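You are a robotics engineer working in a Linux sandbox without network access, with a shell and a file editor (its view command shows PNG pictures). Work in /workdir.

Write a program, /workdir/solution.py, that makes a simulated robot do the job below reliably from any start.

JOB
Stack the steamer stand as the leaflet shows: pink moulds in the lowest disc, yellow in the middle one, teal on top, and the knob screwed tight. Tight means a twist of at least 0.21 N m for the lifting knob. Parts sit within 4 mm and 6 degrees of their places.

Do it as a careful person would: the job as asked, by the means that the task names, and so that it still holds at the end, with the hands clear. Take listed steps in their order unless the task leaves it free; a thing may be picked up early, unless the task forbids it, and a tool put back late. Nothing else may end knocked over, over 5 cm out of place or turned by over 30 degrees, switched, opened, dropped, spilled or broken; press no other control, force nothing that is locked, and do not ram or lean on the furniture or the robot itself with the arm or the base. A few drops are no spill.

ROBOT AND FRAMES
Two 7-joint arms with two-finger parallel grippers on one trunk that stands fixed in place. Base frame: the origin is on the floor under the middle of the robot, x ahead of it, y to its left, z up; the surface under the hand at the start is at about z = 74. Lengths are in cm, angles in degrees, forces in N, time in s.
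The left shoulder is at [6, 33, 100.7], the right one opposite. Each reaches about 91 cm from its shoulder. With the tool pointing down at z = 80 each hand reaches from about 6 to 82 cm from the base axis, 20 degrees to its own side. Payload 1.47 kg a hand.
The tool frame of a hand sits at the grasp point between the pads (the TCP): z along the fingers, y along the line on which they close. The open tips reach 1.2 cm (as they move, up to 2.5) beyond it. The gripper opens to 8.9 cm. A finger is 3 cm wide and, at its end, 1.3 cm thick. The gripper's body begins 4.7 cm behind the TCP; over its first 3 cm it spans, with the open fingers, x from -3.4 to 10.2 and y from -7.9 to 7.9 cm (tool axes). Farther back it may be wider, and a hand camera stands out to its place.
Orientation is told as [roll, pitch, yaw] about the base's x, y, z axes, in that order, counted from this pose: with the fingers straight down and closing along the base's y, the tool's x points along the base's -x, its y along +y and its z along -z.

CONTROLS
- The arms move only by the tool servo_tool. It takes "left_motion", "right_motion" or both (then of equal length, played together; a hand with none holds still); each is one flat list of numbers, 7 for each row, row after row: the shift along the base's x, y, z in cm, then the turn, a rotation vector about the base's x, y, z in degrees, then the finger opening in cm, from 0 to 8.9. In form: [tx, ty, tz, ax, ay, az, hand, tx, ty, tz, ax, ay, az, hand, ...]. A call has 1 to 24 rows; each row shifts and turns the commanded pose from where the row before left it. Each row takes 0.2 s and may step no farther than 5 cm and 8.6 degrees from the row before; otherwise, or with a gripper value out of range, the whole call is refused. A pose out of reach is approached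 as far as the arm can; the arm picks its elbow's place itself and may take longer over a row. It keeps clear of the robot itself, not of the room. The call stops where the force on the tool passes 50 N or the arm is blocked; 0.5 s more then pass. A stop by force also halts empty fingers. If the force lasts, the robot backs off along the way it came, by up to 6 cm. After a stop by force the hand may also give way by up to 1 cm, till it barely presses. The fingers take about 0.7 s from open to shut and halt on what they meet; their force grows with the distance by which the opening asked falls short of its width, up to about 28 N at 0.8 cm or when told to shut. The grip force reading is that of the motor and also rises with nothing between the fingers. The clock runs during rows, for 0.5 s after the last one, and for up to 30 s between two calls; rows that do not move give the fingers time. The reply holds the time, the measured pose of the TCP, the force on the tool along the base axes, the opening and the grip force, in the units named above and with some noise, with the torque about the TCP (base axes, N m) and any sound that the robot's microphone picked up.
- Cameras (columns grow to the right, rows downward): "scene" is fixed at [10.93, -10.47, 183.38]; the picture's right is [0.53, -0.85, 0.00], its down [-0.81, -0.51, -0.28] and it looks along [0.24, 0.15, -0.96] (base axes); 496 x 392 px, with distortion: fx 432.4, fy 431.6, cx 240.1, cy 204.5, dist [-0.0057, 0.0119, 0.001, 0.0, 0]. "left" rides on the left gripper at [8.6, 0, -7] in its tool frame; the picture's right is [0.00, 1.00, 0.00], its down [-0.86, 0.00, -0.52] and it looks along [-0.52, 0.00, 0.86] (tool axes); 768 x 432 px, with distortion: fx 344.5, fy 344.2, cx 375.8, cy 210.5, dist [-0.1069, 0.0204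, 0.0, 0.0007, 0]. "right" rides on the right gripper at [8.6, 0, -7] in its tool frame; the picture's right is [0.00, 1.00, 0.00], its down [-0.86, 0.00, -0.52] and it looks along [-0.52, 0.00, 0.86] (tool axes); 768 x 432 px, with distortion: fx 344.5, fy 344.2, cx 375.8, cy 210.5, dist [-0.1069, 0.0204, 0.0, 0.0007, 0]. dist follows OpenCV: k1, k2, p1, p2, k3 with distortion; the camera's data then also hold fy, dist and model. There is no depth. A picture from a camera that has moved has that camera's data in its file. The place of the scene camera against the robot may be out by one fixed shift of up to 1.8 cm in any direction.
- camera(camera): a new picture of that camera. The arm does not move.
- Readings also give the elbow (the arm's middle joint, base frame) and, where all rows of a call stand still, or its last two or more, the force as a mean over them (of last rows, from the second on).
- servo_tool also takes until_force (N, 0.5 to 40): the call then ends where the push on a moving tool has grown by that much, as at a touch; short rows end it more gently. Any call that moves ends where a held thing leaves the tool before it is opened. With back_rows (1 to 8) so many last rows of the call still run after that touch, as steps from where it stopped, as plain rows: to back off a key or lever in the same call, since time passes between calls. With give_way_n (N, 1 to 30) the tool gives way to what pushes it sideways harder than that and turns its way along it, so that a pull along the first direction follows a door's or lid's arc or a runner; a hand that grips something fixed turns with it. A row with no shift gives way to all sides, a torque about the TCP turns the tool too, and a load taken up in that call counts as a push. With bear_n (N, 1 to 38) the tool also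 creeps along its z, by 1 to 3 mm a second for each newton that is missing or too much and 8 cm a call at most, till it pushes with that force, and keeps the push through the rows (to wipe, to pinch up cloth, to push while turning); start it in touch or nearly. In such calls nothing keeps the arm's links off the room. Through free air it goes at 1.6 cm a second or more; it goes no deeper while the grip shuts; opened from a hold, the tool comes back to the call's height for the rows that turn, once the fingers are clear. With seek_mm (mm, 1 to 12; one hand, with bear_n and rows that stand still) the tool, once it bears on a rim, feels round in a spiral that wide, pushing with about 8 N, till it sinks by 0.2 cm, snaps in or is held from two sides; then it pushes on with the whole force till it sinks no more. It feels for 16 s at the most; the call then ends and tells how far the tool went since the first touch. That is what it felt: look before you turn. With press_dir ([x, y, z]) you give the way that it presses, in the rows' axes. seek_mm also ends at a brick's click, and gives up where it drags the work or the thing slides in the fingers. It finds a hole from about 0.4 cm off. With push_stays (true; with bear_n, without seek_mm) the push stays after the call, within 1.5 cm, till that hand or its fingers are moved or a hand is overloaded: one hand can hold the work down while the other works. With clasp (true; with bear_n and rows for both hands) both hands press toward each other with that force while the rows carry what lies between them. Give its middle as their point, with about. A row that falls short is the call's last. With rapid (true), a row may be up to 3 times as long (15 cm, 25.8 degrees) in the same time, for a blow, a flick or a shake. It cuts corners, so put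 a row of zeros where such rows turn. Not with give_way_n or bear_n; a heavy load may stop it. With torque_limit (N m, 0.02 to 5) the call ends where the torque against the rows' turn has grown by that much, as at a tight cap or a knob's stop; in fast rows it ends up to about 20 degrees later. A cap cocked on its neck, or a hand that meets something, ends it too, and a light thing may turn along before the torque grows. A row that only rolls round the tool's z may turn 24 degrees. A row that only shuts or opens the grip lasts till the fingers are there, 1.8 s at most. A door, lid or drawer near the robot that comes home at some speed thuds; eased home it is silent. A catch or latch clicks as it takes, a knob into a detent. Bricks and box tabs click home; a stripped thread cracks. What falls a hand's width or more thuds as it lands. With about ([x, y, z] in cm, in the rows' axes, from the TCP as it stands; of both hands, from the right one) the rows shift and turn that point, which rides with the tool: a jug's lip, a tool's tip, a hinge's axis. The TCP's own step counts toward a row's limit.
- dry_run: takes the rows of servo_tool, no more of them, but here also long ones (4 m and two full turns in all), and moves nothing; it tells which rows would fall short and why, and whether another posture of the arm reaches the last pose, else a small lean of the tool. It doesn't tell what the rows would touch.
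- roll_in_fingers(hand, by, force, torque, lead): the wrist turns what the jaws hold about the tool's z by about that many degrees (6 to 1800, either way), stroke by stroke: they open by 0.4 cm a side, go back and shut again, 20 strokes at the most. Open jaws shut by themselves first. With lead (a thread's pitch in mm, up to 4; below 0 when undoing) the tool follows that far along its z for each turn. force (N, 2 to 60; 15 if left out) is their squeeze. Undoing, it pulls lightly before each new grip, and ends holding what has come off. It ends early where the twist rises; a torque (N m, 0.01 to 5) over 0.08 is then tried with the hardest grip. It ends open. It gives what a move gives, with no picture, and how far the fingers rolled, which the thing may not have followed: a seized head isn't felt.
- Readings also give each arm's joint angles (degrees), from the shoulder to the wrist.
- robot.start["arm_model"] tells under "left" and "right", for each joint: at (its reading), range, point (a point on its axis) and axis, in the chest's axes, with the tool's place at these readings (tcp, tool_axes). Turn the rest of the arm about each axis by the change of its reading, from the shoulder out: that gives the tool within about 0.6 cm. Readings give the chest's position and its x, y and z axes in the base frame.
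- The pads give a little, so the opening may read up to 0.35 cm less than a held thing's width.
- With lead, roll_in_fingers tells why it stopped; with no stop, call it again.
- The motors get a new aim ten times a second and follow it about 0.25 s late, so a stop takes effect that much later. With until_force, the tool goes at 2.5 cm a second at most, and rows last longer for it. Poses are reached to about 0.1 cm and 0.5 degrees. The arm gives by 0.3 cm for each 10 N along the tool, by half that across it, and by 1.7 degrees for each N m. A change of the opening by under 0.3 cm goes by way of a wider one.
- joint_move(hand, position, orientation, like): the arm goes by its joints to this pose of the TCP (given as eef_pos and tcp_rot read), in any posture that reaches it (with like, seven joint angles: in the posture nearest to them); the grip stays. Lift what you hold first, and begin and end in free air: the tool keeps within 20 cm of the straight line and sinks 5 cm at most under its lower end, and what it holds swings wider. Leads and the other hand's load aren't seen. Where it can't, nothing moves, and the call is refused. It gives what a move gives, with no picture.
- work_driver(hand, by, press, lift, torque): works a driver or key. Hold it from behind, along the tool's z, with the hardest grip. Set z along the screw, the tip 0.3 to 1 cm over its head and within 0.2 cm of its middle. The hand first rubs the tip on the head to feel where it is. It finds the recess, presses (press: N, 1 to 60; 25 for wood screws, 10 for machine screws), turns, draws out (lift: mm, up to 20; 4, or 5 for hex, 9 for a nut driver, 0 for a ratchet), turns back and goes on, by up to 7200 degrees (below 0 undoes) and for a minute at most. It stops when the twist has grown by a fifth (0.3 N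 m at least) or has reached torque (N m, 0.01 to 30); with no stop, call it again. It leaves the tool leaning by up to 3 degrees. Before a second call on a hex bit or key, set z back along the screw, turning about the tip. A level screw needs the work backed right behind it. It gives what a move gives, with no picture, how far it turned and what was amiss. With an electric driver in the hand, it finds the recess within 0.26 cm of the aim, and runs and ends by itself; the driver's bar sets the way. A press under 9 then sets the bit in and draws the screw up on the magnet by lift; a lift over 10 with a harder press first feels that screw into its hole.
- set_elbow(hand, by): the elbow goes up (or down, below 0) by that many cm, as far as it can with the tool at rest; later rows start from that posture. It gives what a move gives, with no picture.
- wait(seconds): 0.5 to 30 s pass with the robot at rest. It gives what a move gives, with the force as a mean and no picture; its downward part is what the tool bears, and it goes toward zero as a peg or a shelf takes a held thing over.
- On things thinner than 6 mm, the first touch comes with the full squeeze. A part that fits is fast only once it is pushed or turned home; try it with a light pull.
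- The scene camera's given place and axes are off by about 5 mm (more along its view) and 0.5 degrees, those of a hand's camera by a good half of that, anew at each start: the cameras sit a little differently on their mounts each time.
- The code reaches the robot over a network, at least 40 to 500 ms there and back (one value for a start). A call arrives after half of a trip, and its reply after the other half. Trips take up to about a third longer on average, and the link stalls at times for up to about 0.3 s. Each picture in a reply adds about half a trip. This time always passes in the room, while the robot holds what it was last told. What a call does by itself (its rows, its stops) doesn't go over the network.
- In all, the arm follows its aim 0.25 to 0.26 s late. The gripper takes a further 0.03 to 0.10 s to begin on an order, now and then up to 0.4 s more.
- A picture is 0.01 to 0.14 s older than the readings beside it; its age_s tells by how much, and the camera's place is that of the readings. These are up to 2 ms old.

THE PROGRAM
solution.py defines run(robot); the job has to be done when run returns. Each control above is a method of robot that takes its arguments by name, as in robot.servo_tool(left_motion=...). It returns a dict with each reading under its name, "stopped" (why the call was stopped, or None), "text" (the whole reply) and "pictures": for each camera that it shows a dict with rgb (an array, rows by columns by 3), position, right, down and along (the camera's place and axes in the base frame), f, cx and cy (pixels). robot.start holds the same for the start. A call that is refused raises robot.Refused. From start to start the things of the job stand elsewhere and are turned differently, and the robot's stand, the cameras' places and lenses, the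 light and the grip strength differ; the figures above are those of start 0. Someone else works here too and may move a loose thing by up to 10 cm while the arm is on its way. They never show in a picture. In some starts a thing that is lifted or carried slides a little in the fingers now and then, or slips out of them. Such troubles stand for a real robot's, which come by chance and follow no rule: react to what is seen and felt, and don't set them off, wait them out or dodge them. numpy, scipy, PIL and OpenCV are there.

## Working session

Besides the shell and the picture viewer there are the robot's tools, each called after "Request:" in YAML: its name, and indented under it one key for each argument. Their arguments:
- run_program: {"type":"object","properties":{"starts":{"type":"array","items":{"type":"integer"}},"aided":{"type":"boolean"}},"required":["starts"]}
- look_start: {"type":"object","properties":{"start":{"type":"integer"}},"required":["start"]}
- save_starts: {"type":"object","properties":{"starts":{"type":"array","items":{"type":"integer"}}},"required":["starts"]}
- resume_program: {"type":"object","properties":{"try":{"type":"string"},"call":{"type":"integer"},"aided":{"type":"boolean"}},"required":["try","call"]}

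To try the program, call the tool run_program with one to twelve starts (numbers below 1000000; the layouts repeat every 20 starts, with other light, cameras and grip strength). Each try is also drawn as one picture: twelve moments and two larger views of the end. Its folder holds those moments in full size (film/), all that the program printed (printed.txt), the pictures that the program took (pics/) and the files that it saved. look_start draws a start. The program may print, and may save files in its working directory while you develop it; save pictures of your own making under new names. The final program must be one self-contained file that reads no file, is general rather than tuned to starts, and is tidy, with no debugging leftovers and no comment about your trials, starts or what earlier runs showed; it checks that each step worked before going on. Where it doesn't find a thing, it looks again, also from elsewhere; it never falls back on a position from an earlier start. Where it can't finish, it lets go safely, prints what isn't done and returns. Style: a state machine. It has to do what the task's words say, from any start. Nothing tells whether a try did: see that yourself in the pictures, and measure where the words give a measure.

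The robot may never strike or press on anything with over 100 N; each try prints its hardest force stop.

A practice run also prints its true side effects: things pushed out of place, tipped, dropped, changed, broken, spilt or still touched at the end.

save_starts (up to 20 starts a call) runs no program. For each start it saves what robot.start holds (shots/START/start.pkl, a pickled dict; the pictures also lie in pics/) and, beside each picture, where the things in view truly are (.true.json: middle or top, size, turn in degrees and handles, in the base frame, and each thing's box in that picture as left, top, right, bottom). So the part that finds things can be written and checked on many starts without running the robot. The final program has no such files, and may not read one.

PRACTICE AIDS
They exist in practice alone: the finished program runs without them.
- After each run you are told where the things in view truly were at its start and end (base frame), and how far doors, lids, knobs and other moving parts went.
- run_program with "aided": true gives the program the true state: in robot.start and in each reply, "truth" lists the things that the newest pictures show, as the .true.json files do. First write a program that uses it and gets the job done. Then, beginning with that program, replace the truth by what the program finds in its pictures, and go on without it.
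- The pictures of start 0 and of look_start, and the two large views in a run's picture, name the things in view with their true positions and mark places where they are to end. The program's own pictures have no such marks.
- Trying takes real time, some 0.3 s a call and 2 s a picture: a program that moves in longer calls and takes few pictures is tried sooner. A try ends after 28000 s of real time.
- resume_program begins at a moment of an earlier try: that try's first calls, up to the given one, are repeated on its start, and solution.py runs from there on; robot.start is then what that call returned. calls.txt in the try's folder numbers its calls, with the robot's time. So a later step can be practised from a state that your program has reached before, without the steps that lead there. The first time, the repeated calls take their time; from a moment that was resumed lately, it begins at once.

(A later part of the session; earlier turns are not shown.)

```bash
cd /workdir; ls; ls dev; ls runs | tail -20; wc -l dev/*.py | tail -40
```

```text
dev
pics
runs
shots
solution.py
start0
LF.pkl
a.py
a1.py
a2.py
a3.py
b.py
b2.py
build.sh
c.py
d.py
debug.py
dig.py
e1.py
e2.py
e3.py
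e4.py
e5.py
ed.py
env.py
find.py
find_old.py
geom.py
head.py
lib0.py
m0.pkl
m0.png
m1.png
m2.png
m3.png
mkres.py
motion.py
plan.py
rows.pkl
show.sh
sol_008.py
task.py
thr.py
u.py
v.png
v2.png
vis0.py
vision.py
x0.pkl
x1.py
x2.py
006_start27
006_start28
006_start29
006_start31
006_start32
006_start34
006_start35
006_start36
006_start39
007_start39
008_start0
009_start0
010_start0
011_start0
012_start0
013_start41
013_start44
013_start46
013_start47
014_start47
    10 dev/a.py
    10 dev/a1.py
    12 dev/a2.py
    19 dev/a3.py
    62 dev/b.py
    20 dev/b2.py
    20 dev/c.py
    61 dev/d.py
    97 dev/debug.py
    30 dev/dig.py
    14 dev/e1.py
    15 dev/e2.py
    12 dev/e3.py
    20 dev/e4.py
    18 dev/e5.py
     4 dev/ed.py
    30 dev/env.py
   246 dev/find.py
   222 dev/find_old.py
   136 dev/geom.py
    16 dev/head.py
    43 dev/lib0.py
    30 dev/mkres.py
   226 dev/motion.py
   147 dev/plan.py
  1488 dev/sol_008.py
   524 dev/task.py
    20 dev/thr.py
    10 dev/u.py
    35 dev/vis0.py
   197 dev/vision.py
    14 dev/x1.py
    11 dev/x2.py
  3819 total
```

```bash
cd /workdir/dev; cat head.py geom.py; cat x2.py; cat build.sh
```

```text
"""Stack the steamer stand: moulds, sleeves and discs tier by tier, then screw on the knob.

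Lengths are in cm, angles in degrees, forces in N. A pose is a 4 x 4 matrix; a part's frame has
its origin in the middle of its foot and its z along its axis.
"""
import itertools
import math
from collections import namedtuple
from dataclasses import dataclass
from enum import Enum, auto

import cv2
import numpy as np
from scipy.optimize import least_squares, linear_sum_assignment
from scipy.spatial.transform import Rotation

# ---------------------------------------------------------------- poses

UP = np.array([0.0, 0.0, 1.0])


def turn(vector):
    return Rotation.from_rotvec(vector, degrees=True).as_matrix()


def pose_at(position, rotation=np.eye(3)):
    pose = np.eye(4)
    pose[:3, :3], pose[:3, 3] = rotation, position
    return pose


def spun(angle):
    """A pose that only turns about z."""
    return pose_at((0.0, 0.0, 0.0), turn(angle * UP))


def carry(pose, points):
    return np.asarray(points, float) @ pose[:3, :3].T + pose[:3, 3]


def nudged(pose, step):
    """The pose shifted by step[:3] and turned about its own origin by step[3:]."""
    return pose_at(pose[:3, 3] + step[:3], turn(step[3:]) @ pose[:3, :3])


def heading(angle):
    return np.array([math.cos(math.radians(angle)), math.sin(math.radians(angle)), 0.0])


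def bearing(vector):
    return math.degrees(math.atan2(vector[1], vector[0]))


def wrap(angle, period=360.0):
    return (angle + period / 2) % period - period / 2


def tilt_of(pose):
    return math.degrees(math.acos(np.clip(pose[2, 2], -1, 1)))


def apart(a, b):
    """Distance on the table between two points."""
    return math.hypot(a[0] - b[0], a[1] - b[1])


# ---------------------------------------------------------------- the parts and the gripper

TABLE_Z = 74.0
TRAY_FLOOR, TRAY_RIM = 0.4, 1.2
PLATE_R, PLATE_H = 8.25, 0.3
HOLE_RING, HOLE_R = 5.1, 2.13
HUB_R, HUB_H = 1.65, 1.6
SLEEVE_H = 3.0
MOULD_R, MOULD_H, MOULD_FOOT = 2.65, 3.2, 1.2
KNOB_R, KNOB_H = 1.55, 3.15
LEG_H = 2.0
TIER_H = HUB_H + SLEEVE_H
ROD_R, ROD_H, THREAD_H, BORE_R = 0.35, 11.9, 1.3, 0.43
PLATE_Z = TABLE_Z + LEG_H
ROD_TOP = PLATE_Z + ROD_H
LEAFLET_WIDTH, LEAFLET_DEPTH, LEAFLET_H = 42.0, 14.7, 26.3

FAR, NEAR, ROUND = -1, 1, 0
Arc = namedtuple("Arc", "r z side x y", defaults=(0.0, 0.0))
Drum = namedtuple("Drum", "r z0 z1 x y", defaults=(0.0, 0.0))
Shape = namedtuple("Shape", "arcs walls solids")

MOULD = Shape([Arc(2.63, 3.2, FAR), Arc(2.5, 2.52, FAR), Arc(2.56, 3.11, NEAR), Arc(2.55, 1.24, NEAR)],
              [], [Drum(2.55, 1.25, 2.5), Drum(1.9, 0.0, 1.25)])
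SLEEVE = Shape([Arc(1.64, 3.0, ROUND), Arc(1.63, 0.08, NEAR), Arc(BORE_R, 2.91, FAR)],
               [Drum(1.65, 0.2, 2.8)], [Drum(1.65, 0.0, 2.85)])
KNOB = Shape([Arc(1.49, 2.85, FAR), Arc(1.53, 1.7, NEAR), Arc(0.97, 0.0, NEAR)],
             [Drum(1.53, 1.8, 2.7), Drum(0.95, 0.2, 1.6)], [Drum(1.52, 1.7, 2.8)])


def hole_place(hole):
    """Where a mould's foot is when it sits in one of the four holes, in the plate's frame."""
    return HOLE_RING * heading(90 * hole) + (PLATE_H - MOULD_FOOT) * UP


def shifted(shape, by):
    x, y, z = by
    drums = [[Drum(d.r, d.z0 + z, d.z1 + z, x, y) for d in group] for group in (shape.walls, shape.solids)]
    return Shape([Arc(a.r, a.z + z, a.side, x, y) for a in shape.arcs], *drums)


def plate_shape(filled=(), sleeve=False, rod=0.0):
    """A plate with moulds in the filled holes, perhaps a sleeve on its hub, and a rod up to the given height."""
    arcs = [Arc(PLATE_R, PLATE_H, FAR), Arc(PLATE_R, 0.0, NEAR), Arc(HUB_R, PLATE_H, NEAR)]
    shape = Shape(arcs, [], [Drum(PLATE_R, 0.0, PLATE_H), Drum(HUB_R, PLATE_H, HUB_H)])
    extras = [shifted(MOULD, hole_place(hole)) for hole in filled]
    for hole in range(4):
        arcs += [Arc(0.25, PLATE_H, ROUND, *(r * heading(90 * hole + 45))[:2]) for r in (3.6, 5.4, 7.2)]
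        if hole not in filled:
            arcs.append(Arc(HOLE_R, PLATE_H, ROUND, *hole_place(hole)[:2]))
    if sleeve:
        extras.append(shifted(SLEEVE._replace(arcs=SLEEVE.arcs[:1]), HUB_H * UP))
    else:
        arcs.append(Arc(HUB_R, HUB_H, ROUND))
    if rod:
        foot = TIER_H if sleeve else HUB_H
        extras.append(Shape([], [Drum(ROD_R, foot + 0.3, rod - THREAD_H)], [Drum(ROD_R + 0.15, foot - 0.1, rod)]))
    else:
        arcs.append(Arc(BORE_R, HUB_H, ROUND))
    return Shape(*(sum(groups, []) for groups in zip(shape, *extras)))


DISC = plate_shape()
Kind = namedtuple("Kind", "shape radius height")
COLOURS = ("pink", "yellow", "teal")
KINDS = {"sleeve": Kind(SLEEVE, HUB_R, SLEEVE_H), "knob": Kind(KNOB, KNOB_R, KNOB_H),
         "disc": Kind(DISC, PLATE_R, HUB_H), **{c: Kind(MOULD, MOULD_R, MOULD_H) for c in COLOURS}}

WIDE_OPEN = 8.9


def tip_reach(opening):
    """How far the finger tips stand out beyond the TCP."""
    return float(np.interp(opening, [0.0, 3.3, 5.3, 6.5, 8.9], [2.45, 2.46, 2.21, 2.0, 1.21]))


def finger_boxes(opening):
    """The fingers and their knuckles as (low corner, high corner) in the tool frame."""
    tip, y = tip_reach(opening), opening / 2
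    one = [((-1.55, y, tip - 6.0), (1.55, y + 1.0, tip)),
           ((-1.3, y, tip - 6.0), (1.3, y + 1.7, tip - 1.0)),
           ((-1.75, y + 0.3, tip - 9.0), (1.75, y + 2.7, tip - 4.1))]
    other = [((lo[0], -hi[1], lo[2]), (hi[0], -lo[1], hi[2])) for lo, hi in one]
    return [(np.array(lo), np.array(hi)) for lo, hi in one + other]


def run(robot):
    j = _resume(robot); n = [0]
    def release():
        n[0] += 1
        if n[0] == 4:
            del j.release; return State.RELEASE
        return j.back_off("test")
    j.release = release
    plan = j.plan
    j.plan = lambda: State.END if j.stack.top == 1 else plan()
    j.run(State.PLAN)
#!/bin/bash
cd /workdir/dev
python3 - "$1" <<'P'
import sys
parts=[open(f+'.py').read().strip('\n') for f in ['head','geom','vision','find','motion','plan','task']]
s=parts[0]+'\n\n'+'\n\n\n'.join(parts[1:])+'\n'
if sys.argv[1]=='debug': s+=open('debug.py').read()
open('/workdir/solution.py','w').write(s)
P
cd /workdir && python3 -c "import solution" && wc -l solution.py
```

Request:
resume_program:
  try: "013_start41"
  call: 133

```text
start 41: the program ran to its end; ended at 477 s after 129 calls; force stops 0; side effects: none; picture: runs/015_start41/film.png
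truly, at the start (base frame, cm): steamer stand middle [54.2, 4.2, 81.0], turned 103.0 degrees; pink cake mould middle [42.6, 44.9, 76.0], turned -90.0 degrees; pink cake mould middle [50.8, 36.3, 76.0], turned -90.0 degrees; pink cake mould middle [46.2, -34.2, 76.0], turned 30.0 degrees; pink cake mould middle [51.5, -15.9, 76.0], turned -90.0 degrees; spacer sleeve middle [68.7, 47.7, 75.9], turned -172.0 degrees; steamer disc middle [63.3, 33.5, 75.2], turned -90.0 degrees; yellow cake mould middle [40.9, 26.2, 76.0], turned 71.0 degrees; yellow cake mould middle [50.8, 44.9, 76.0], turned -90.0 degrees; yellow cake mould middle [43.3, -24.5, 76.0], turned -90.0 degrees; yellow cake mould middle [59.3, -35.0, 76.0], turned 88.0 degrees; spacer sleeve middle [40.5, -42.6, 75.5], turned -23.0 degrees; steamer disc middle [64.0, -21.7, 75.2], turned -90.0 degrees; teal cake mould middle [42.6, 36.3, 76.0], turned -90.0 degrees; teal cake mould middle [69.0, 14.8, 75.6], turned 9.0 degrees; teal cake mould middle [43.3, -15.9, 76.0], turned -90.0 degrees
truly, at the end (base frame, cm): steamer stand middle [54.2, 4.2, 81.0], turned 103.0 degrees; pink cake mould middle [57.0, 8.5, 76.7], turned -77.0 degrees; pink cake mould middle [51.5, -0.3, 76.7], turned -167.0 degrees; pink cake mould middle [49.9, 6.7, 76.7], turned 91.0 degrees; pink cake mould middle [58.6, 1.4, 76.7], turned -77.0 degrees; steamer disc middle [54.2, 4.2, 81.4], turned -122.0 degrees; yellow cake mould middle [40.9, 26.2, 76.0], turned 71.0 degrees; yellow cake mould middle [50.8, 44.9, 76.0], turned -90.0 degrees; yellow cake mould middle [43.3, -24.5, 76.0], turned -90.0 degrees; yellow cake mould middle [59.3, -35.0, 76.0], turned 88.0 degrees; spacer sleeve middle [40.5, -42.6, 75.5],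 turned -23.0 degrees; steamer disc middle [64.0, -21.7, 75.2], turned -90.0 degrees; teal cake mould middle [42.6, 36.3, 76.0], turned -90.0 degrees; teal cake mould middle [69.0, 14.8, 75.6], turned 9.0 degrees; teal cake mould middle [43.3, -15.9, 76.0], turned -90.0 degrees; teal cake mould middle [51.5, -24.5, 76.0], turned -90.0 degrees
```

```bash
cd /workdir/dev; cat vision.py find.py
```

```text
# ---------------------------------------------------------------- pictures

def sample(image, pixels, mode=cv2.INTER_LINEAR):
    pixels = np.asarray(pixels, np.float32)
    flat = pixels.reshape(1, -1, 2) if pixels.ndim < 3 else pixels
    found = cv2.remap(image, flat[..., 0], flat[..., 1], mode, borderMode=cv2.BORDER_REPLICATE)
    return found.reshape(pixels.shape[:-1] + image.shape[2:])


def edge_tensor(rgb, blur):
    """Per pixel: squared colour gradient, and the two parts of its doubled-angle direction."""
    smooth = cv2.GaussianBlur(np.sqrt(rgb.astype(np.float32) + 6), (0, 0), blur)
    gx, gy = cv2.Scharr(smooth, -1, 1, 0) / 32, cv2.Scharr(smooth, -1, 0, 1) / 32
    xx, yy, xy = (gx * gx).sum(-1), (gy * gy).sum(-1), (gx * gy).sum(-1)
    return np.dstack([xx + yy, xx - yy, 2 * xy])


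def across(tensor, normals):
    """The share of sampled edge tensors that runs across the given normals."""
    nx, ny = normals[..., 0], normals[..., 1]
    return tensor[..., 1] * (nx * nx - ny * ny) + tensor[..., 2] * 2 * nx * ny


def behind_drum(eye, points, drum):
    """Which of the points a drum hides from the eye; all are given in the drum's frame."""
    rays, points = eye - points, points - (drum.x, drum.y, 0.0)
    rise = np.where(np.abs(rays[:, 2]) < 1e-9, 1e-9, rays[:, 2])
    t0, t1 = (drum.z0 + 0.03 - points[:, 2]) / rise, (drum.z1 - 0.03 - points[:, 2]) / rise
    low, high = np.maximum(np.minimum(t0, t1), 0), np.minimum(np.maximum(t0, t1), 1)
    nearest = -(points[:, :2] * rays[:, :2]).sum(1) / ((rays[:, :2] ** 2).sum(1) + 1e-9)
    t = np.clip(nearest, low, np.maximum(high, low))
    return (high > low) & (np.linalg.norm(points[:, :2] + t[:, None] * rays[:, :2], axis=1) < drum.r - 0.08)


def told_pose(picture):
    u, _, v = np.linalg.svd(np.array([picture[axis] for axis in ("right", "down", "along")], float))
    return pose_at(picture["position"], (u @ v).T)


class View:
    """A hand camera's picture, with the place of the camera and of the fingers."""

    def __init__(self, picture, tool, opening, mount):
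        self.rgb = np.asarray(picture["rgb"])
        self.tool, self.opening = tool, opening
        self.told = told_pose(picture)
        self.focal = np.array([picture["f"], picture.get("fy", picture["f"])])
        self.middle = np.array([picture["cx"], picture["cy"]])
        self.dist = np.array(picture.get("dist", np.zeros(5)), float)
        self.tensor = edge_tensor(self.rgb, 0.7)
        self.faint = 5 * float(np.median(self.tensor[..., 0])) + 4e-4
        self.field = cv2.GaussianBlur(self.tensor / (self.tensor[..., :1] + 2 * self.faint), (0, 0), 1.5)
        self.level = float(np.percentile(self.rgb.max(-1), 70))
        self.remount(mount)
        self.beyond_fingers = np.zeros(self.rgb.shape[:2], np.uint8)
        self.beyond_fingers[4:-4, 4:-4] = 1
        for box in finger_boxes(opening):
            corners = self.project(carry(tool, list(itertools.product(*zip(*box)))))
            cv2.fillConvexPoly(self.beyond_fingers, cv2.convexHull(corners.astype(np.int32)), 0)

    def remount(self, mount):
        """Correct the told camera pose by a shift and a turn in its own frame."""
        self.camera = self.told @ nudged(np.eye(4), mount)
        self.eye = self.camera[:3, 3]

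    def local(self, points):
        return (np.asarray(points, float) - self.eye) @ self.camera[:3, :3]

    def project(self, points):
        q = self.local(points)
        depth = np.maximum(q[..., 2], 0.1)
        x, y = np.clip(q[..., 0] / depth, -4, 4), np.clip(q[..., 1] / depth, -4, 4)
        k1, k2, p1, p2, k3 = self.dist
        r = x * x + y * y
        gain = 1 + r * (k1 + r * (k2 + r * k3))
        bent = [x * gain + 2 * p1 * x * y + p2 * (r + 2 * x * x), y * gain + p1 * (r + 2 * y * y) + 2 * p2 * x * y]
        return np.stack(bent, -1) * self.focal + self.middle

    def shows_room(self, pixels):
        """Which pixels lie in the picture and off the fingers."""
        return sample(self.beyond_fingers, pixels, cv2.INTER_NEAREST) > 0

    def sees(self, points, blockers=()):
        """Which points lie in the picture and are hidden neither by a finger nor by a (pose, drums) blocker."""
        pixels, size = self.project(points), np.array(self.rgb.shape[1::-1])
        seen = (self.local(points)[:, 2] > 1) & ((pixels > 3) & (pixels < size - 4)).all(1)
        to_tool = np.linalg.inv(self.tool)
        eye = carry(to_tool, self.eye)
        step = 1 / (carry(to_tool, points) - eye + 1e-9)
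        for low, high in finger_boxes(self.opening):
            t0, t1 = (low - eye) * step, (high - eye) * step
            enter, leave = np.minimum(t0, t1).max(1), np.maximum(t0, t1).min(1)
            seen &= ~((enter < leave) & (enter > 0) & (enter < 0.98))
        for pose, drums in blockers:
            back = np.linalg.inv(pose)
            for drum in drums:
                seen &= ~behind_drum(carry(back, self.eye), carry(back, points), drum)
        return seen

    def colours(self, points, blockers=()):
        """The colours at those of the points that are in sight."""
        points = points[self.sees(points, blockers)]
        return sample(self.rgb, self.project(points)).astype(float) if len(points) else np.zeros((0, 3))


def ring(r, z, count=24):
    angles = np.linspace(0, 2 * np.pi, count, endpoint=False)
    return np.c_[r * np.cos(angles), r * np.sin(angles), np.full(count, z)]


# ---------------------------------------------------------------- fitting a shape to a picture

Outline = namedtuple("Outline", "points pixels normals share")
Fit = namedtuple("Fit", "pose quality share")
NO_FIT = Fit(np.eye(4), 0.0, 0.0)
FLAT = np.array([3.0, 3.0, 0.3, 0.01, 0.01, 10.0])
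SEATED = np.array([3.0, 3.0, 0.02, 0.01, 0.01, 10.0])
SLID = np.array([1.0, 0.1, 0.3, 0.01, 0.01, 10.0])
SWUNG = np.array([1.0, 0.1, 0.5, 0.3, 10.0, 10.0])
LOOSE = np.array([3.0, 3.0, 3.0, 10.0, 10.0, 10.0])


def quality_of(fit):
    return fit.quality


def outline(view, shape, pose, blockers=()):
    """The shape's visible edge points (in its frame), their pixels and normals, and the share in sight."""
    eye = carry(np.linalg.inv(pose), view.eye)
    points, tangents = [], []
    for arc in shape.arcs:
        spokes = ring(1.0, 0.0, int(8 + 16 * arc.r))
        rim = spokes * arc.r + (arc.x, arc.y, arc.z)
        facing = ((eye - rim) * spokes).sum(1) / np.linalg.norm(eye - rim, axis=1)
        keep = facing * arc.side >= 0.05 * (arc.side == NEAR)
        points.append(rim[keep])
        tangents.append(np.cross(UP, spokes[keep]))
    for wall in shape.walls:
        if math.hypot(*eye[:2]) > 1.5 * wall.r:
            spread = math.degrees(math.acos(wall.r / math.hypot(*eye[:2])))
            heights = np.arange(wall.z0, wall.z1, 0.3)[:, None]
            for side in (-1, 1):
                points.append(wall.r * heading(bearing(eye) + side * spread) + heights * UP)
                tangents.append(np.ones_like(heights) * UP)
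    points, tangents = np.vstack(points), np.vstack(tangents)
    free = np.ones(len(points), bool)
    for drum in shape.solids:
        free &= ~behind_drum(eye, points, drum)
    keep = free & view.sees(carry(pose, points), blockers)
    pixels = view.project(carry(pose, points[keep]))
    along = view.project(carry(pose, points[keep] + 0.01 * tangents[keep])) - pixels
    normals = along[:, ::-1] * (1, -1) / (np.linalg.norm(along, axis=1, keepdims=True) + 1e-9)
    return Outline(points[keep], pixels, normals, keep.sum() / max(free.sum(), 1))


def nearest_edges(view, line, reach):
    """For each outline point: the offset of the best edge along its normal, and that edge's weight."""
    offsets = np.arange(-2 * reach - 1, 2 * reach + 1.01, 0.5)
    probes = line.pixels[:, None] + offsets[None, :, None] * line.normals[:, None]
    power = np.maximum(across(sample(view.tensor, probes, cv2.INTER_CUBIC), line.normals[:, None]), 0)
    slope = np.sqrt(power)
    before, here, after = slope[:, :-2], slope[:, 1:-1], slope[:, 2:]
    peaks = (here >= before) & (here > after)
    strength = here / (here + 2 * math.sqrt(view.faint))
    best = (peaks * strength * np.exp(-0.5 * (offsets[1:-1] / reach) ** 2)).argmax(1)
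    pick = np.arange(len(best)), best
    fraction = 0.25 * (before - after)[pick] / np.minimum((before - 2 * here + after)[pick], -1e-9)
    return offsets[1:-1][best] + np.clip(fraction, -0.25, 0.25), (peaks * strength)[pick]


def refine(view, shape, pose, spread=FLAT, blockers=(), axes=np.eye(3)):
    """Pull the shape onto the picture's edges; spread tells how far it may be out along and about the axes."""
    total, basis = np.zeros(6), np.kron(np.eye(2), axes)
    for reach in (3.0, 2.0, 1.5, 1.0, 1.0):
        line = outline(view, shape, pose, blockers)
        if len(line.points) < 20:
            return Fit(pose, 0.0, line.share)
        offsets, weights = nearest_edges(view, line, reach)
        slopes = np.stack([((view.project(carry(nudged(pose, 0.01 * unit), line.points)) - line.pixels)
                            * line.normals).sum(1) / 0.01 for unit in basis.T], 1)
        step, trust = np.zeros(6), np.diag(2.0 / spread ** 2)
        for _ in range(6):
            firm = weights / (1 + ((offsets - slopes @ step) / (0.5 * reach)) ** 2)
            step = np.linalg.solve(slopes.T @ (slopes * firm[:, None]) + trust, slopes.T @ (firm * offsets) - trust @ total)
        pose, total = nudged(pose, basis @ step), total + step
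    agree = np.exp(-0.5 * ((offsets - slopes @ step) / 0.8) ** 2)
    return Fit(pose, float(np.mean(agree * np.minimum(weights / 0.5, 1))), line.share)


def best_pose(view, shape, poses, blockers=()):
    """The pose, out of many that lie close together, whose outline matches the picture best."""
    line = outline(view, shape, poses[len(poses) // 2], blockers)
    if len(line.points) < 20:
        return None
    poses = np.array(poses)
    points = np.einsum("pij,nj->pni", poses[:, :3, :3], line.points) + poses[:, None, :3, 3]
    return poses[across(sample(view.field, view.project(points)), line.normals).mean(1).argmax()]
# ---------------------------------------------------------------- finding things

CELL = 0.25
SMALL_TURNS = range(-8, 9, 2)


def circle_votes(view, grid, radius, z):
    """For each place of a grid on the table: how well the picture shows a level circle round it at this height."""
    soft = cv2.GaussianBlur(view.rgb, (0, 0), max(0.3 * CELL * view.focal[0] / (view.eye[2] - z), 0.3))
    pixels = view.project(np.dstack([*grid, np.full_like(grid[0], z)]))
    tensor = edge_tensor(sample(soft, pixels), 0.8)
    field = tensor / (tensor[..., :1] + 2 * view.faint) * view.shows_room(pixels)[..., None]
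    cells = np.arange(-math.ceil(radius / CELL) - 3, math.ceil(radius / CELL) + 4)
    u, v = np.meshgrid(cells, cells)
    band = np.exp(-0.5 * (np.hypot(u, v) - radius / CELL) ** 2)
    return sum(cv2.filter2D(field[..., channel], -1, band * wave(2 * np.arctan2(v, u)) / band.sum(),
                            borderType=cv2.BORDER_CONSTANT) for channel, wave in ((1, np.cos), (2, np.sin)))


def likely_poses(view, circles, z, count, yaws=(0,)):
    """The likeliest poses for an upright thing that has these circles and its foot at this height."""
    height, axis = view.eye[2] - z - circles[0].z, view.camera[:3, 2]
    centre = view.eye + axis * height / max(-axis[2], 0.6)
    steps = np.arange(-1.3 * height, 1.3 * height, CELL)
    x, y = np.meshgrid(centre[0] + steps, centre[1] + steps)
    maps = {(r, up): circle_votes(view, (x, y), r, z + up) for r, up in {circle[:2] for circle in circles}}
    by_yaw = []
    for yaw in yaws:
        shifts = np.rint(carry(spun(yaw), [(c.x, c.y, 0.0) for c in circles]) / CELL).astype(int)
        by_yaw.append(np.mean([np.roll(maps[c[:2]], -shift[1::-1], (0, 1)) for c, shift in zip(circles, shifts)], 0))
    votes, turns = np.max(by_yaw, 0), np.take(yaws, np.argmax(by_yaw, 0))
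    peaks = (votes == cv2.dilate(votes, np.ones((7, 7)))) & (votes > 0.1)
    spots = np.c_[x[peaks], y[peaks], turns[peaks]][np.argsort(-votes[peaks])[:count]]
    return [pose_at((x, y, z), turn(yaw * UP)) for x, y, yaw in spots]


def best_fit(view, shape, poses, spread=FLAT, blockers=(), axes=np.eye(3)):
    """The fit that starts from the best of the given poses."""
    pose = best_pose(view, shape, poses, blockers)
    return NO_FIT if pose is None else refine(view, shape, pose, spread, blockers, axes)


def fit_near(view, shape, pose, spread=FLAT, blockers=(), reach=0.6, yaws=(0,), rises=(0,)):
    """The fit of a shape that lies within reach of the pose."""
    steps = np.linspace(-reach, reach, 2 * round(reach / 0.2) + 1)
    poses = [pose_at((x, y, z)) @ turned for turned in (pose @ spun(yaw) for yaw in yaws)
             for z in rises for x in steps for y in steps]
    return best_fit(view, shape, poses, spread, blockers)


def likely_plates(view, shape, z, count, period=90):
    circles = [arc for arc in shape.arcs if arc.r > 1.5 and arc.side != NEAR]
    return likely_poses(view, circles, z, count, range(0, period, 4))


def find_bare_stand(view):
    """The fit of a plate with a rod on it, if the picture shows one."""
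    shape, rod = plate_shape(rod=ROD_H), Shape([], [Drum(ROD_R, HUB_H + 0.3, ROD_H - THREAD_H)], [])
    for pose in likely_plates(view, shape, PLATE_Z, 4):
        fit = fit_near(view, shape, pose, yaws=SMALL_TURNS, rises=(-0.5, 0.0, 0.5))
        if fit.quality > 0.6 and fit.share > 0.3 and refine(view, rod, fit.pose, FLAT / 10).quality > 0.45:
            return fit
    return None


def mould_colour(view, pose, blockers):
    """Tell a mould by the colour of its wall; None if it has none of the three."""
    points = np.vstack([ring(r, z, 36) for r, z in ((2.6, 3.15), (2.56, 2.85), (2.6, 2.2))])
    logs = np.log(view.colours(carry(pose, points), blockers) + 4)
    if len(logs) < 20:
        return None
    red, blue = logs[:, 0] - logs[:, 1], logs[:, 2] - logs[:, 1]
    shares = {"pink": np.mean((red > 0.4) & (blue > -0.15)),
              "yellow": np.mean((red > -0.15) & (blue + 1.5 * red < -0.35)),
              "teal": np.mean((red < -0.25) & (blue > -0.4))}
    colour = max(shares, key=shares.get)
    return colour if shares[colour] > 0.15 else None


def brightness(view, pose, r, z, blockers):
    """How bright a ring on a part is, against the picture as a whole."""
    colours = view.colours(carry(pose, ring(r, z)), blockers)
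    return float(np.median(colours) / view.level) if len(colours) > 5 else math.nan


def kind_of(view, shape, fit, blockers=()):
    """The kind of part that a fitted shape shows, if the fit is good and the colours agree."""
    if fit.quality < (0.42 if shape is MOULD else 0.6) or fit.share < 0.4:
        return None
    if shape is MOULD:
        return mould_colour(view, fit.pose, blockers)
    top = brightness(view, fit.pose, 1.0, 3.0, blockers)
    if shape is SLEEVE:
        return "sleeve" if top > 0.5 and brightness(view, fit.pose, 0.2, 2.9, blockers) < 0.8 * top else None
    if shape is KNOB:
        return "knob" if brightness(view, fit.pose, 1.3, 2.5, blockers) < 0.45 else None
    return "disc"


@dataclass(eq=False)
class Part:
    kind: str
    pose: np.ndarray
    quality: float = 1.0

    @property
    def place(self):
        return self.pose[:3, 3]

    @property
    def radius(self):
        return KINDS[self.kind].radius

    @property
    def shape(self):
        return KINDS[self.kind].shape

    @property
    def on_table(self):
        return self.place[2] < PLATE_Z - 0.5

    @property
    def blocker(self):
        return self.pose, self.shape.solids

    def points(self):
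        """Points on its top, for keeping the hand clear."""
        height = KINDS[self.kind].height
        rings = [ring(self.radius, PLATE_H if self.kind == "disc" else height, int(6 * self.radius)), ring(1.4, height, 8)]
        return carry(self.pose, np.vstack(rings))

    def overlaps(self, other):
        return apart(self.place, other.place) < self.radius + other.radius - 1.2


def part_near(view, shape, pose, blockers):
    """The part of this shape that the picture shows near the pose, if any. It may lean, as on the rim of a tray."""
    yaws = SMALL_TURNS if shape is DISC else (0,)
    fit = fit_near(view, shape, pose, FLAT, blockers, 0.8, yaws)
    if 0.3 < fit.quality < 0.7:
        leaning = refine(view, shape, refine(view, shape, fit.pose, LOOSE, blockers).pose, LOOSE, blockers)
        fit = leaning if leaning.quality > max(fit.quality + 0.15, 0.68) else fit
    kind = kind_of(view, shape, fit, blockers)
    return Part(kind, fit.pose, fit.quality) if kind and abs(fit.pose[2, 3] - pose[2, 3]) < 1.1 else None


def find_parts(view, leaflet, blockers=(), known=()):
    """The loose parts in a picture: those that stand upright, and the known ones if they are still there."""
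    z = TABLE_Z + TRAY_FLOOR / 2
    guesses = [(part.shape, part.pose) for part in known] + [(DISC, pose) for pose in likely_plates(view, DISC, z, 3)]
    for shape, circles, count in ((MOULD, MOULD.arcs[:2], 14), (SLEEVE, SLEEVE.arcs[::2], 5),
                                  (KNOB, [Arc(KNOB_R, 2.3, ROUND)], 6)):
        guesses += [(shape, pose) for pose in likely_poses(view, circles, z, count)]
    found = [part_near(view, shape, pose, blockers) for shape, pose in guesses
             if not leaflet_hides(leaflet, view.eye, pose[:3, 3] + 2 * UP)]
    parts = []
    for part in sorted(filter(None, found), key=lambda part: (part.kind != "disc", -part.quality)):
        if not any(part.overlaps(other) for other in parts):
            parts.append(part)
    return parts


def leaflet_point(across_it, up_it):
    """A point of the leaflet in its own frame, from cm to the left of its middle and cm up from its foot."""
    slant = math.hypot(LEAFLET_DEPTH, LEAFLET_H)
    return up_it * LEAFLET_DEPTH / slant, across_it, up_it * LEAFLET_H / slant


def leaflet_points(leaflet):
    """Points on the leaflet and on the prop behind it, for keeping the hand clear."""
    face = [leaflet_point(y, up) for y in np.linspace(-0.5, 0.5, 22) * LEAFLET_WIDTH for up in np.linspace(0, 30, 16)]
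    flank = [(x + back, y, z) for x, y, z in face if abs(y) > 20.9 for back in (2, 4, 7, 10)]
    return carry(leaflet, face + flank)


def leaflet_hides(leaflet, eye, point):
    eye, point = carry(np.linalg.inv(leaflet), [eye, point])
    front = np.array([-LEAFLET_H, 0.0, LEAFLET_DEPTH])
    if point @ front > 0 or eye @ front < 0:
        return False
    hit = eye + (point - eye) * (eye @ front) / ((eye - point) @ front)
    return abs(hit[1]) < LEAFLET_WIDTH / 2 and hit[2] < LEAFLET_H


def find_leaflet(views):
    """The pose of the leaflet's foot: where white paper lies inside its border and not outside."""
    def border(inset):
        half = LEAFLET_WIDTH / 2 - inset
        return np.array([leaflet_point(y, inset) for y in np.linspace(-19, 19, 14)]
                        + [leaflet_point(side * half, up) for side in (-1, 1) for up in np.linspace(2, 20, 8)])

    papers = [cv2.GaussianBlur(np.log(view.rgb[..., 2].astype(np.float32) + 10), (0, 0), 1.5) for view in views]
    best, score = np.array([68.0, 0.0, 0.0]), 0.0
    for step, counts in ((1.0, (26, 24, 3)), (0.3, (5, 5, 5))):
        axes = [centre + size * np.arange(-n, n + 1) for centre, size, n in zip(best, (step, step, 3 * step), counts)]
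        tries = np.stack(np.meshgrid(*axes), -1).reshape(-1, 3)
        turns, places = turn(tries[:, 2:] * UP), np.c_[tries[:, :2], np.full(len(tries), TABLE_Z)]
        scores = np.zeros(len(tries))
        for view, paper in zip(views, papers):
            inner, outer = (view.project(np.einsum("pij,nj->pni", turns, border(inset)) + places[:, None])
                            for inset in (step + 0.2, -step - 0.2))
            contrast = np.tanh(2 * (sample(paper, inner) - sample(paper, outer)))
            scores += (contrast * (view.shows_room(inner) & view.shows_room(outer))).sum(1)
        best, score = tries[scores.argmax()], scores.max()
    return pose_at((best[0], best[1], TABLE_Z), turn(best[2] * UP)) if score > 12 else None


def fit_held(view, part):
    """Where a part is between the fingers; it may have slid or swung about the line on which they close."""
    axes, expected, disc = view.tool[:3, :3], view.tool @ part.pose, part.kind == "disc"
    fit = refine(view, part.shape, expected, SWUNG, axes=axes)
    if fit.quality < 0.7:
        grip = carry(view.tool, (0.0, 0.0, 1.8))
        swings = [pose_at(grip, turn(axes[:, 1] * angle)) @ pose_at(-grip) @ expected for angle in range(-40, 41, 5)]
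        slides = [pose_at(axes @ (x, 0.0, z)) for x in np.linspace(-1.2, 1.2, 13) for z in np.linspace(-1.2, 1.2, 13)]
        spins = [spun(angle) for angle in (range(-12, 13, 3) if disc else [0])]
        fits = [best_fit(view, part.shape, [slide @ swing @ spin for spin in spins for slide in slides], SWUNG, axes=axes)
                for swing in swings]
        fit = max(fits + [fit], key=quality_of)
    if disc:
        return refine(view, part.shape, fit.pose, LOOSE) if fit.quality > 0 else fit
    if fit.quality > 0 and fit.pose[:3, 2] @ expected[:3, 2] > math.cos(math.radians(3)):
        return refine(view, part.shape, pose_at(fit.pose[:3, 3], expected[:3, :3]), SLID, axes=axes)
    return fit


def fit_mount(sightings, shape):
    """The camera's true seat on the hand from (view, fit) sightings of one plate, and the misfit in pixels."""
    first = sightings[0][1].pose
    edges = []
    for view, fit in sightings:
        quarters = 90 * round((bearing(first[:3, 0]) - bearing(fit.pose[:3, 0])) / 90)
        line = outline(view, shape, fit.pose @ spun(quarters))
        offsets, weights = nearest_edges(view, line, 1.0)
        edges.append((view, line, line.pixels + offsets[:, None] * line.normals, weights))

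    def misfits(unknown):
        pose = pose_at((*unknown[6:8], PLATE_Z), turn(unknown[8] * UP))
        for view, _ in sightings:
            view.remount(unknown[:6])
        return np.concatenate([weights * ((view.project(carry(pose, line.points)) - found) * line.normals).sum(1)
                               for view, line, found, weights in edges] + [unknown[:6] / (0.3, 0.3, 0.3, 0.5, 0.5, 0.5)])

    start = np.r_[np.zeros(6), first[:2, 3], bearing(first[:3, 0])]
    solved = least_squares(misfits, start, loss="soft_l1", f_scale=0.4, x_scale=0.1)
    return solved.x[:6], float(np.percentile(np.abs(solved.fun), 75))
```

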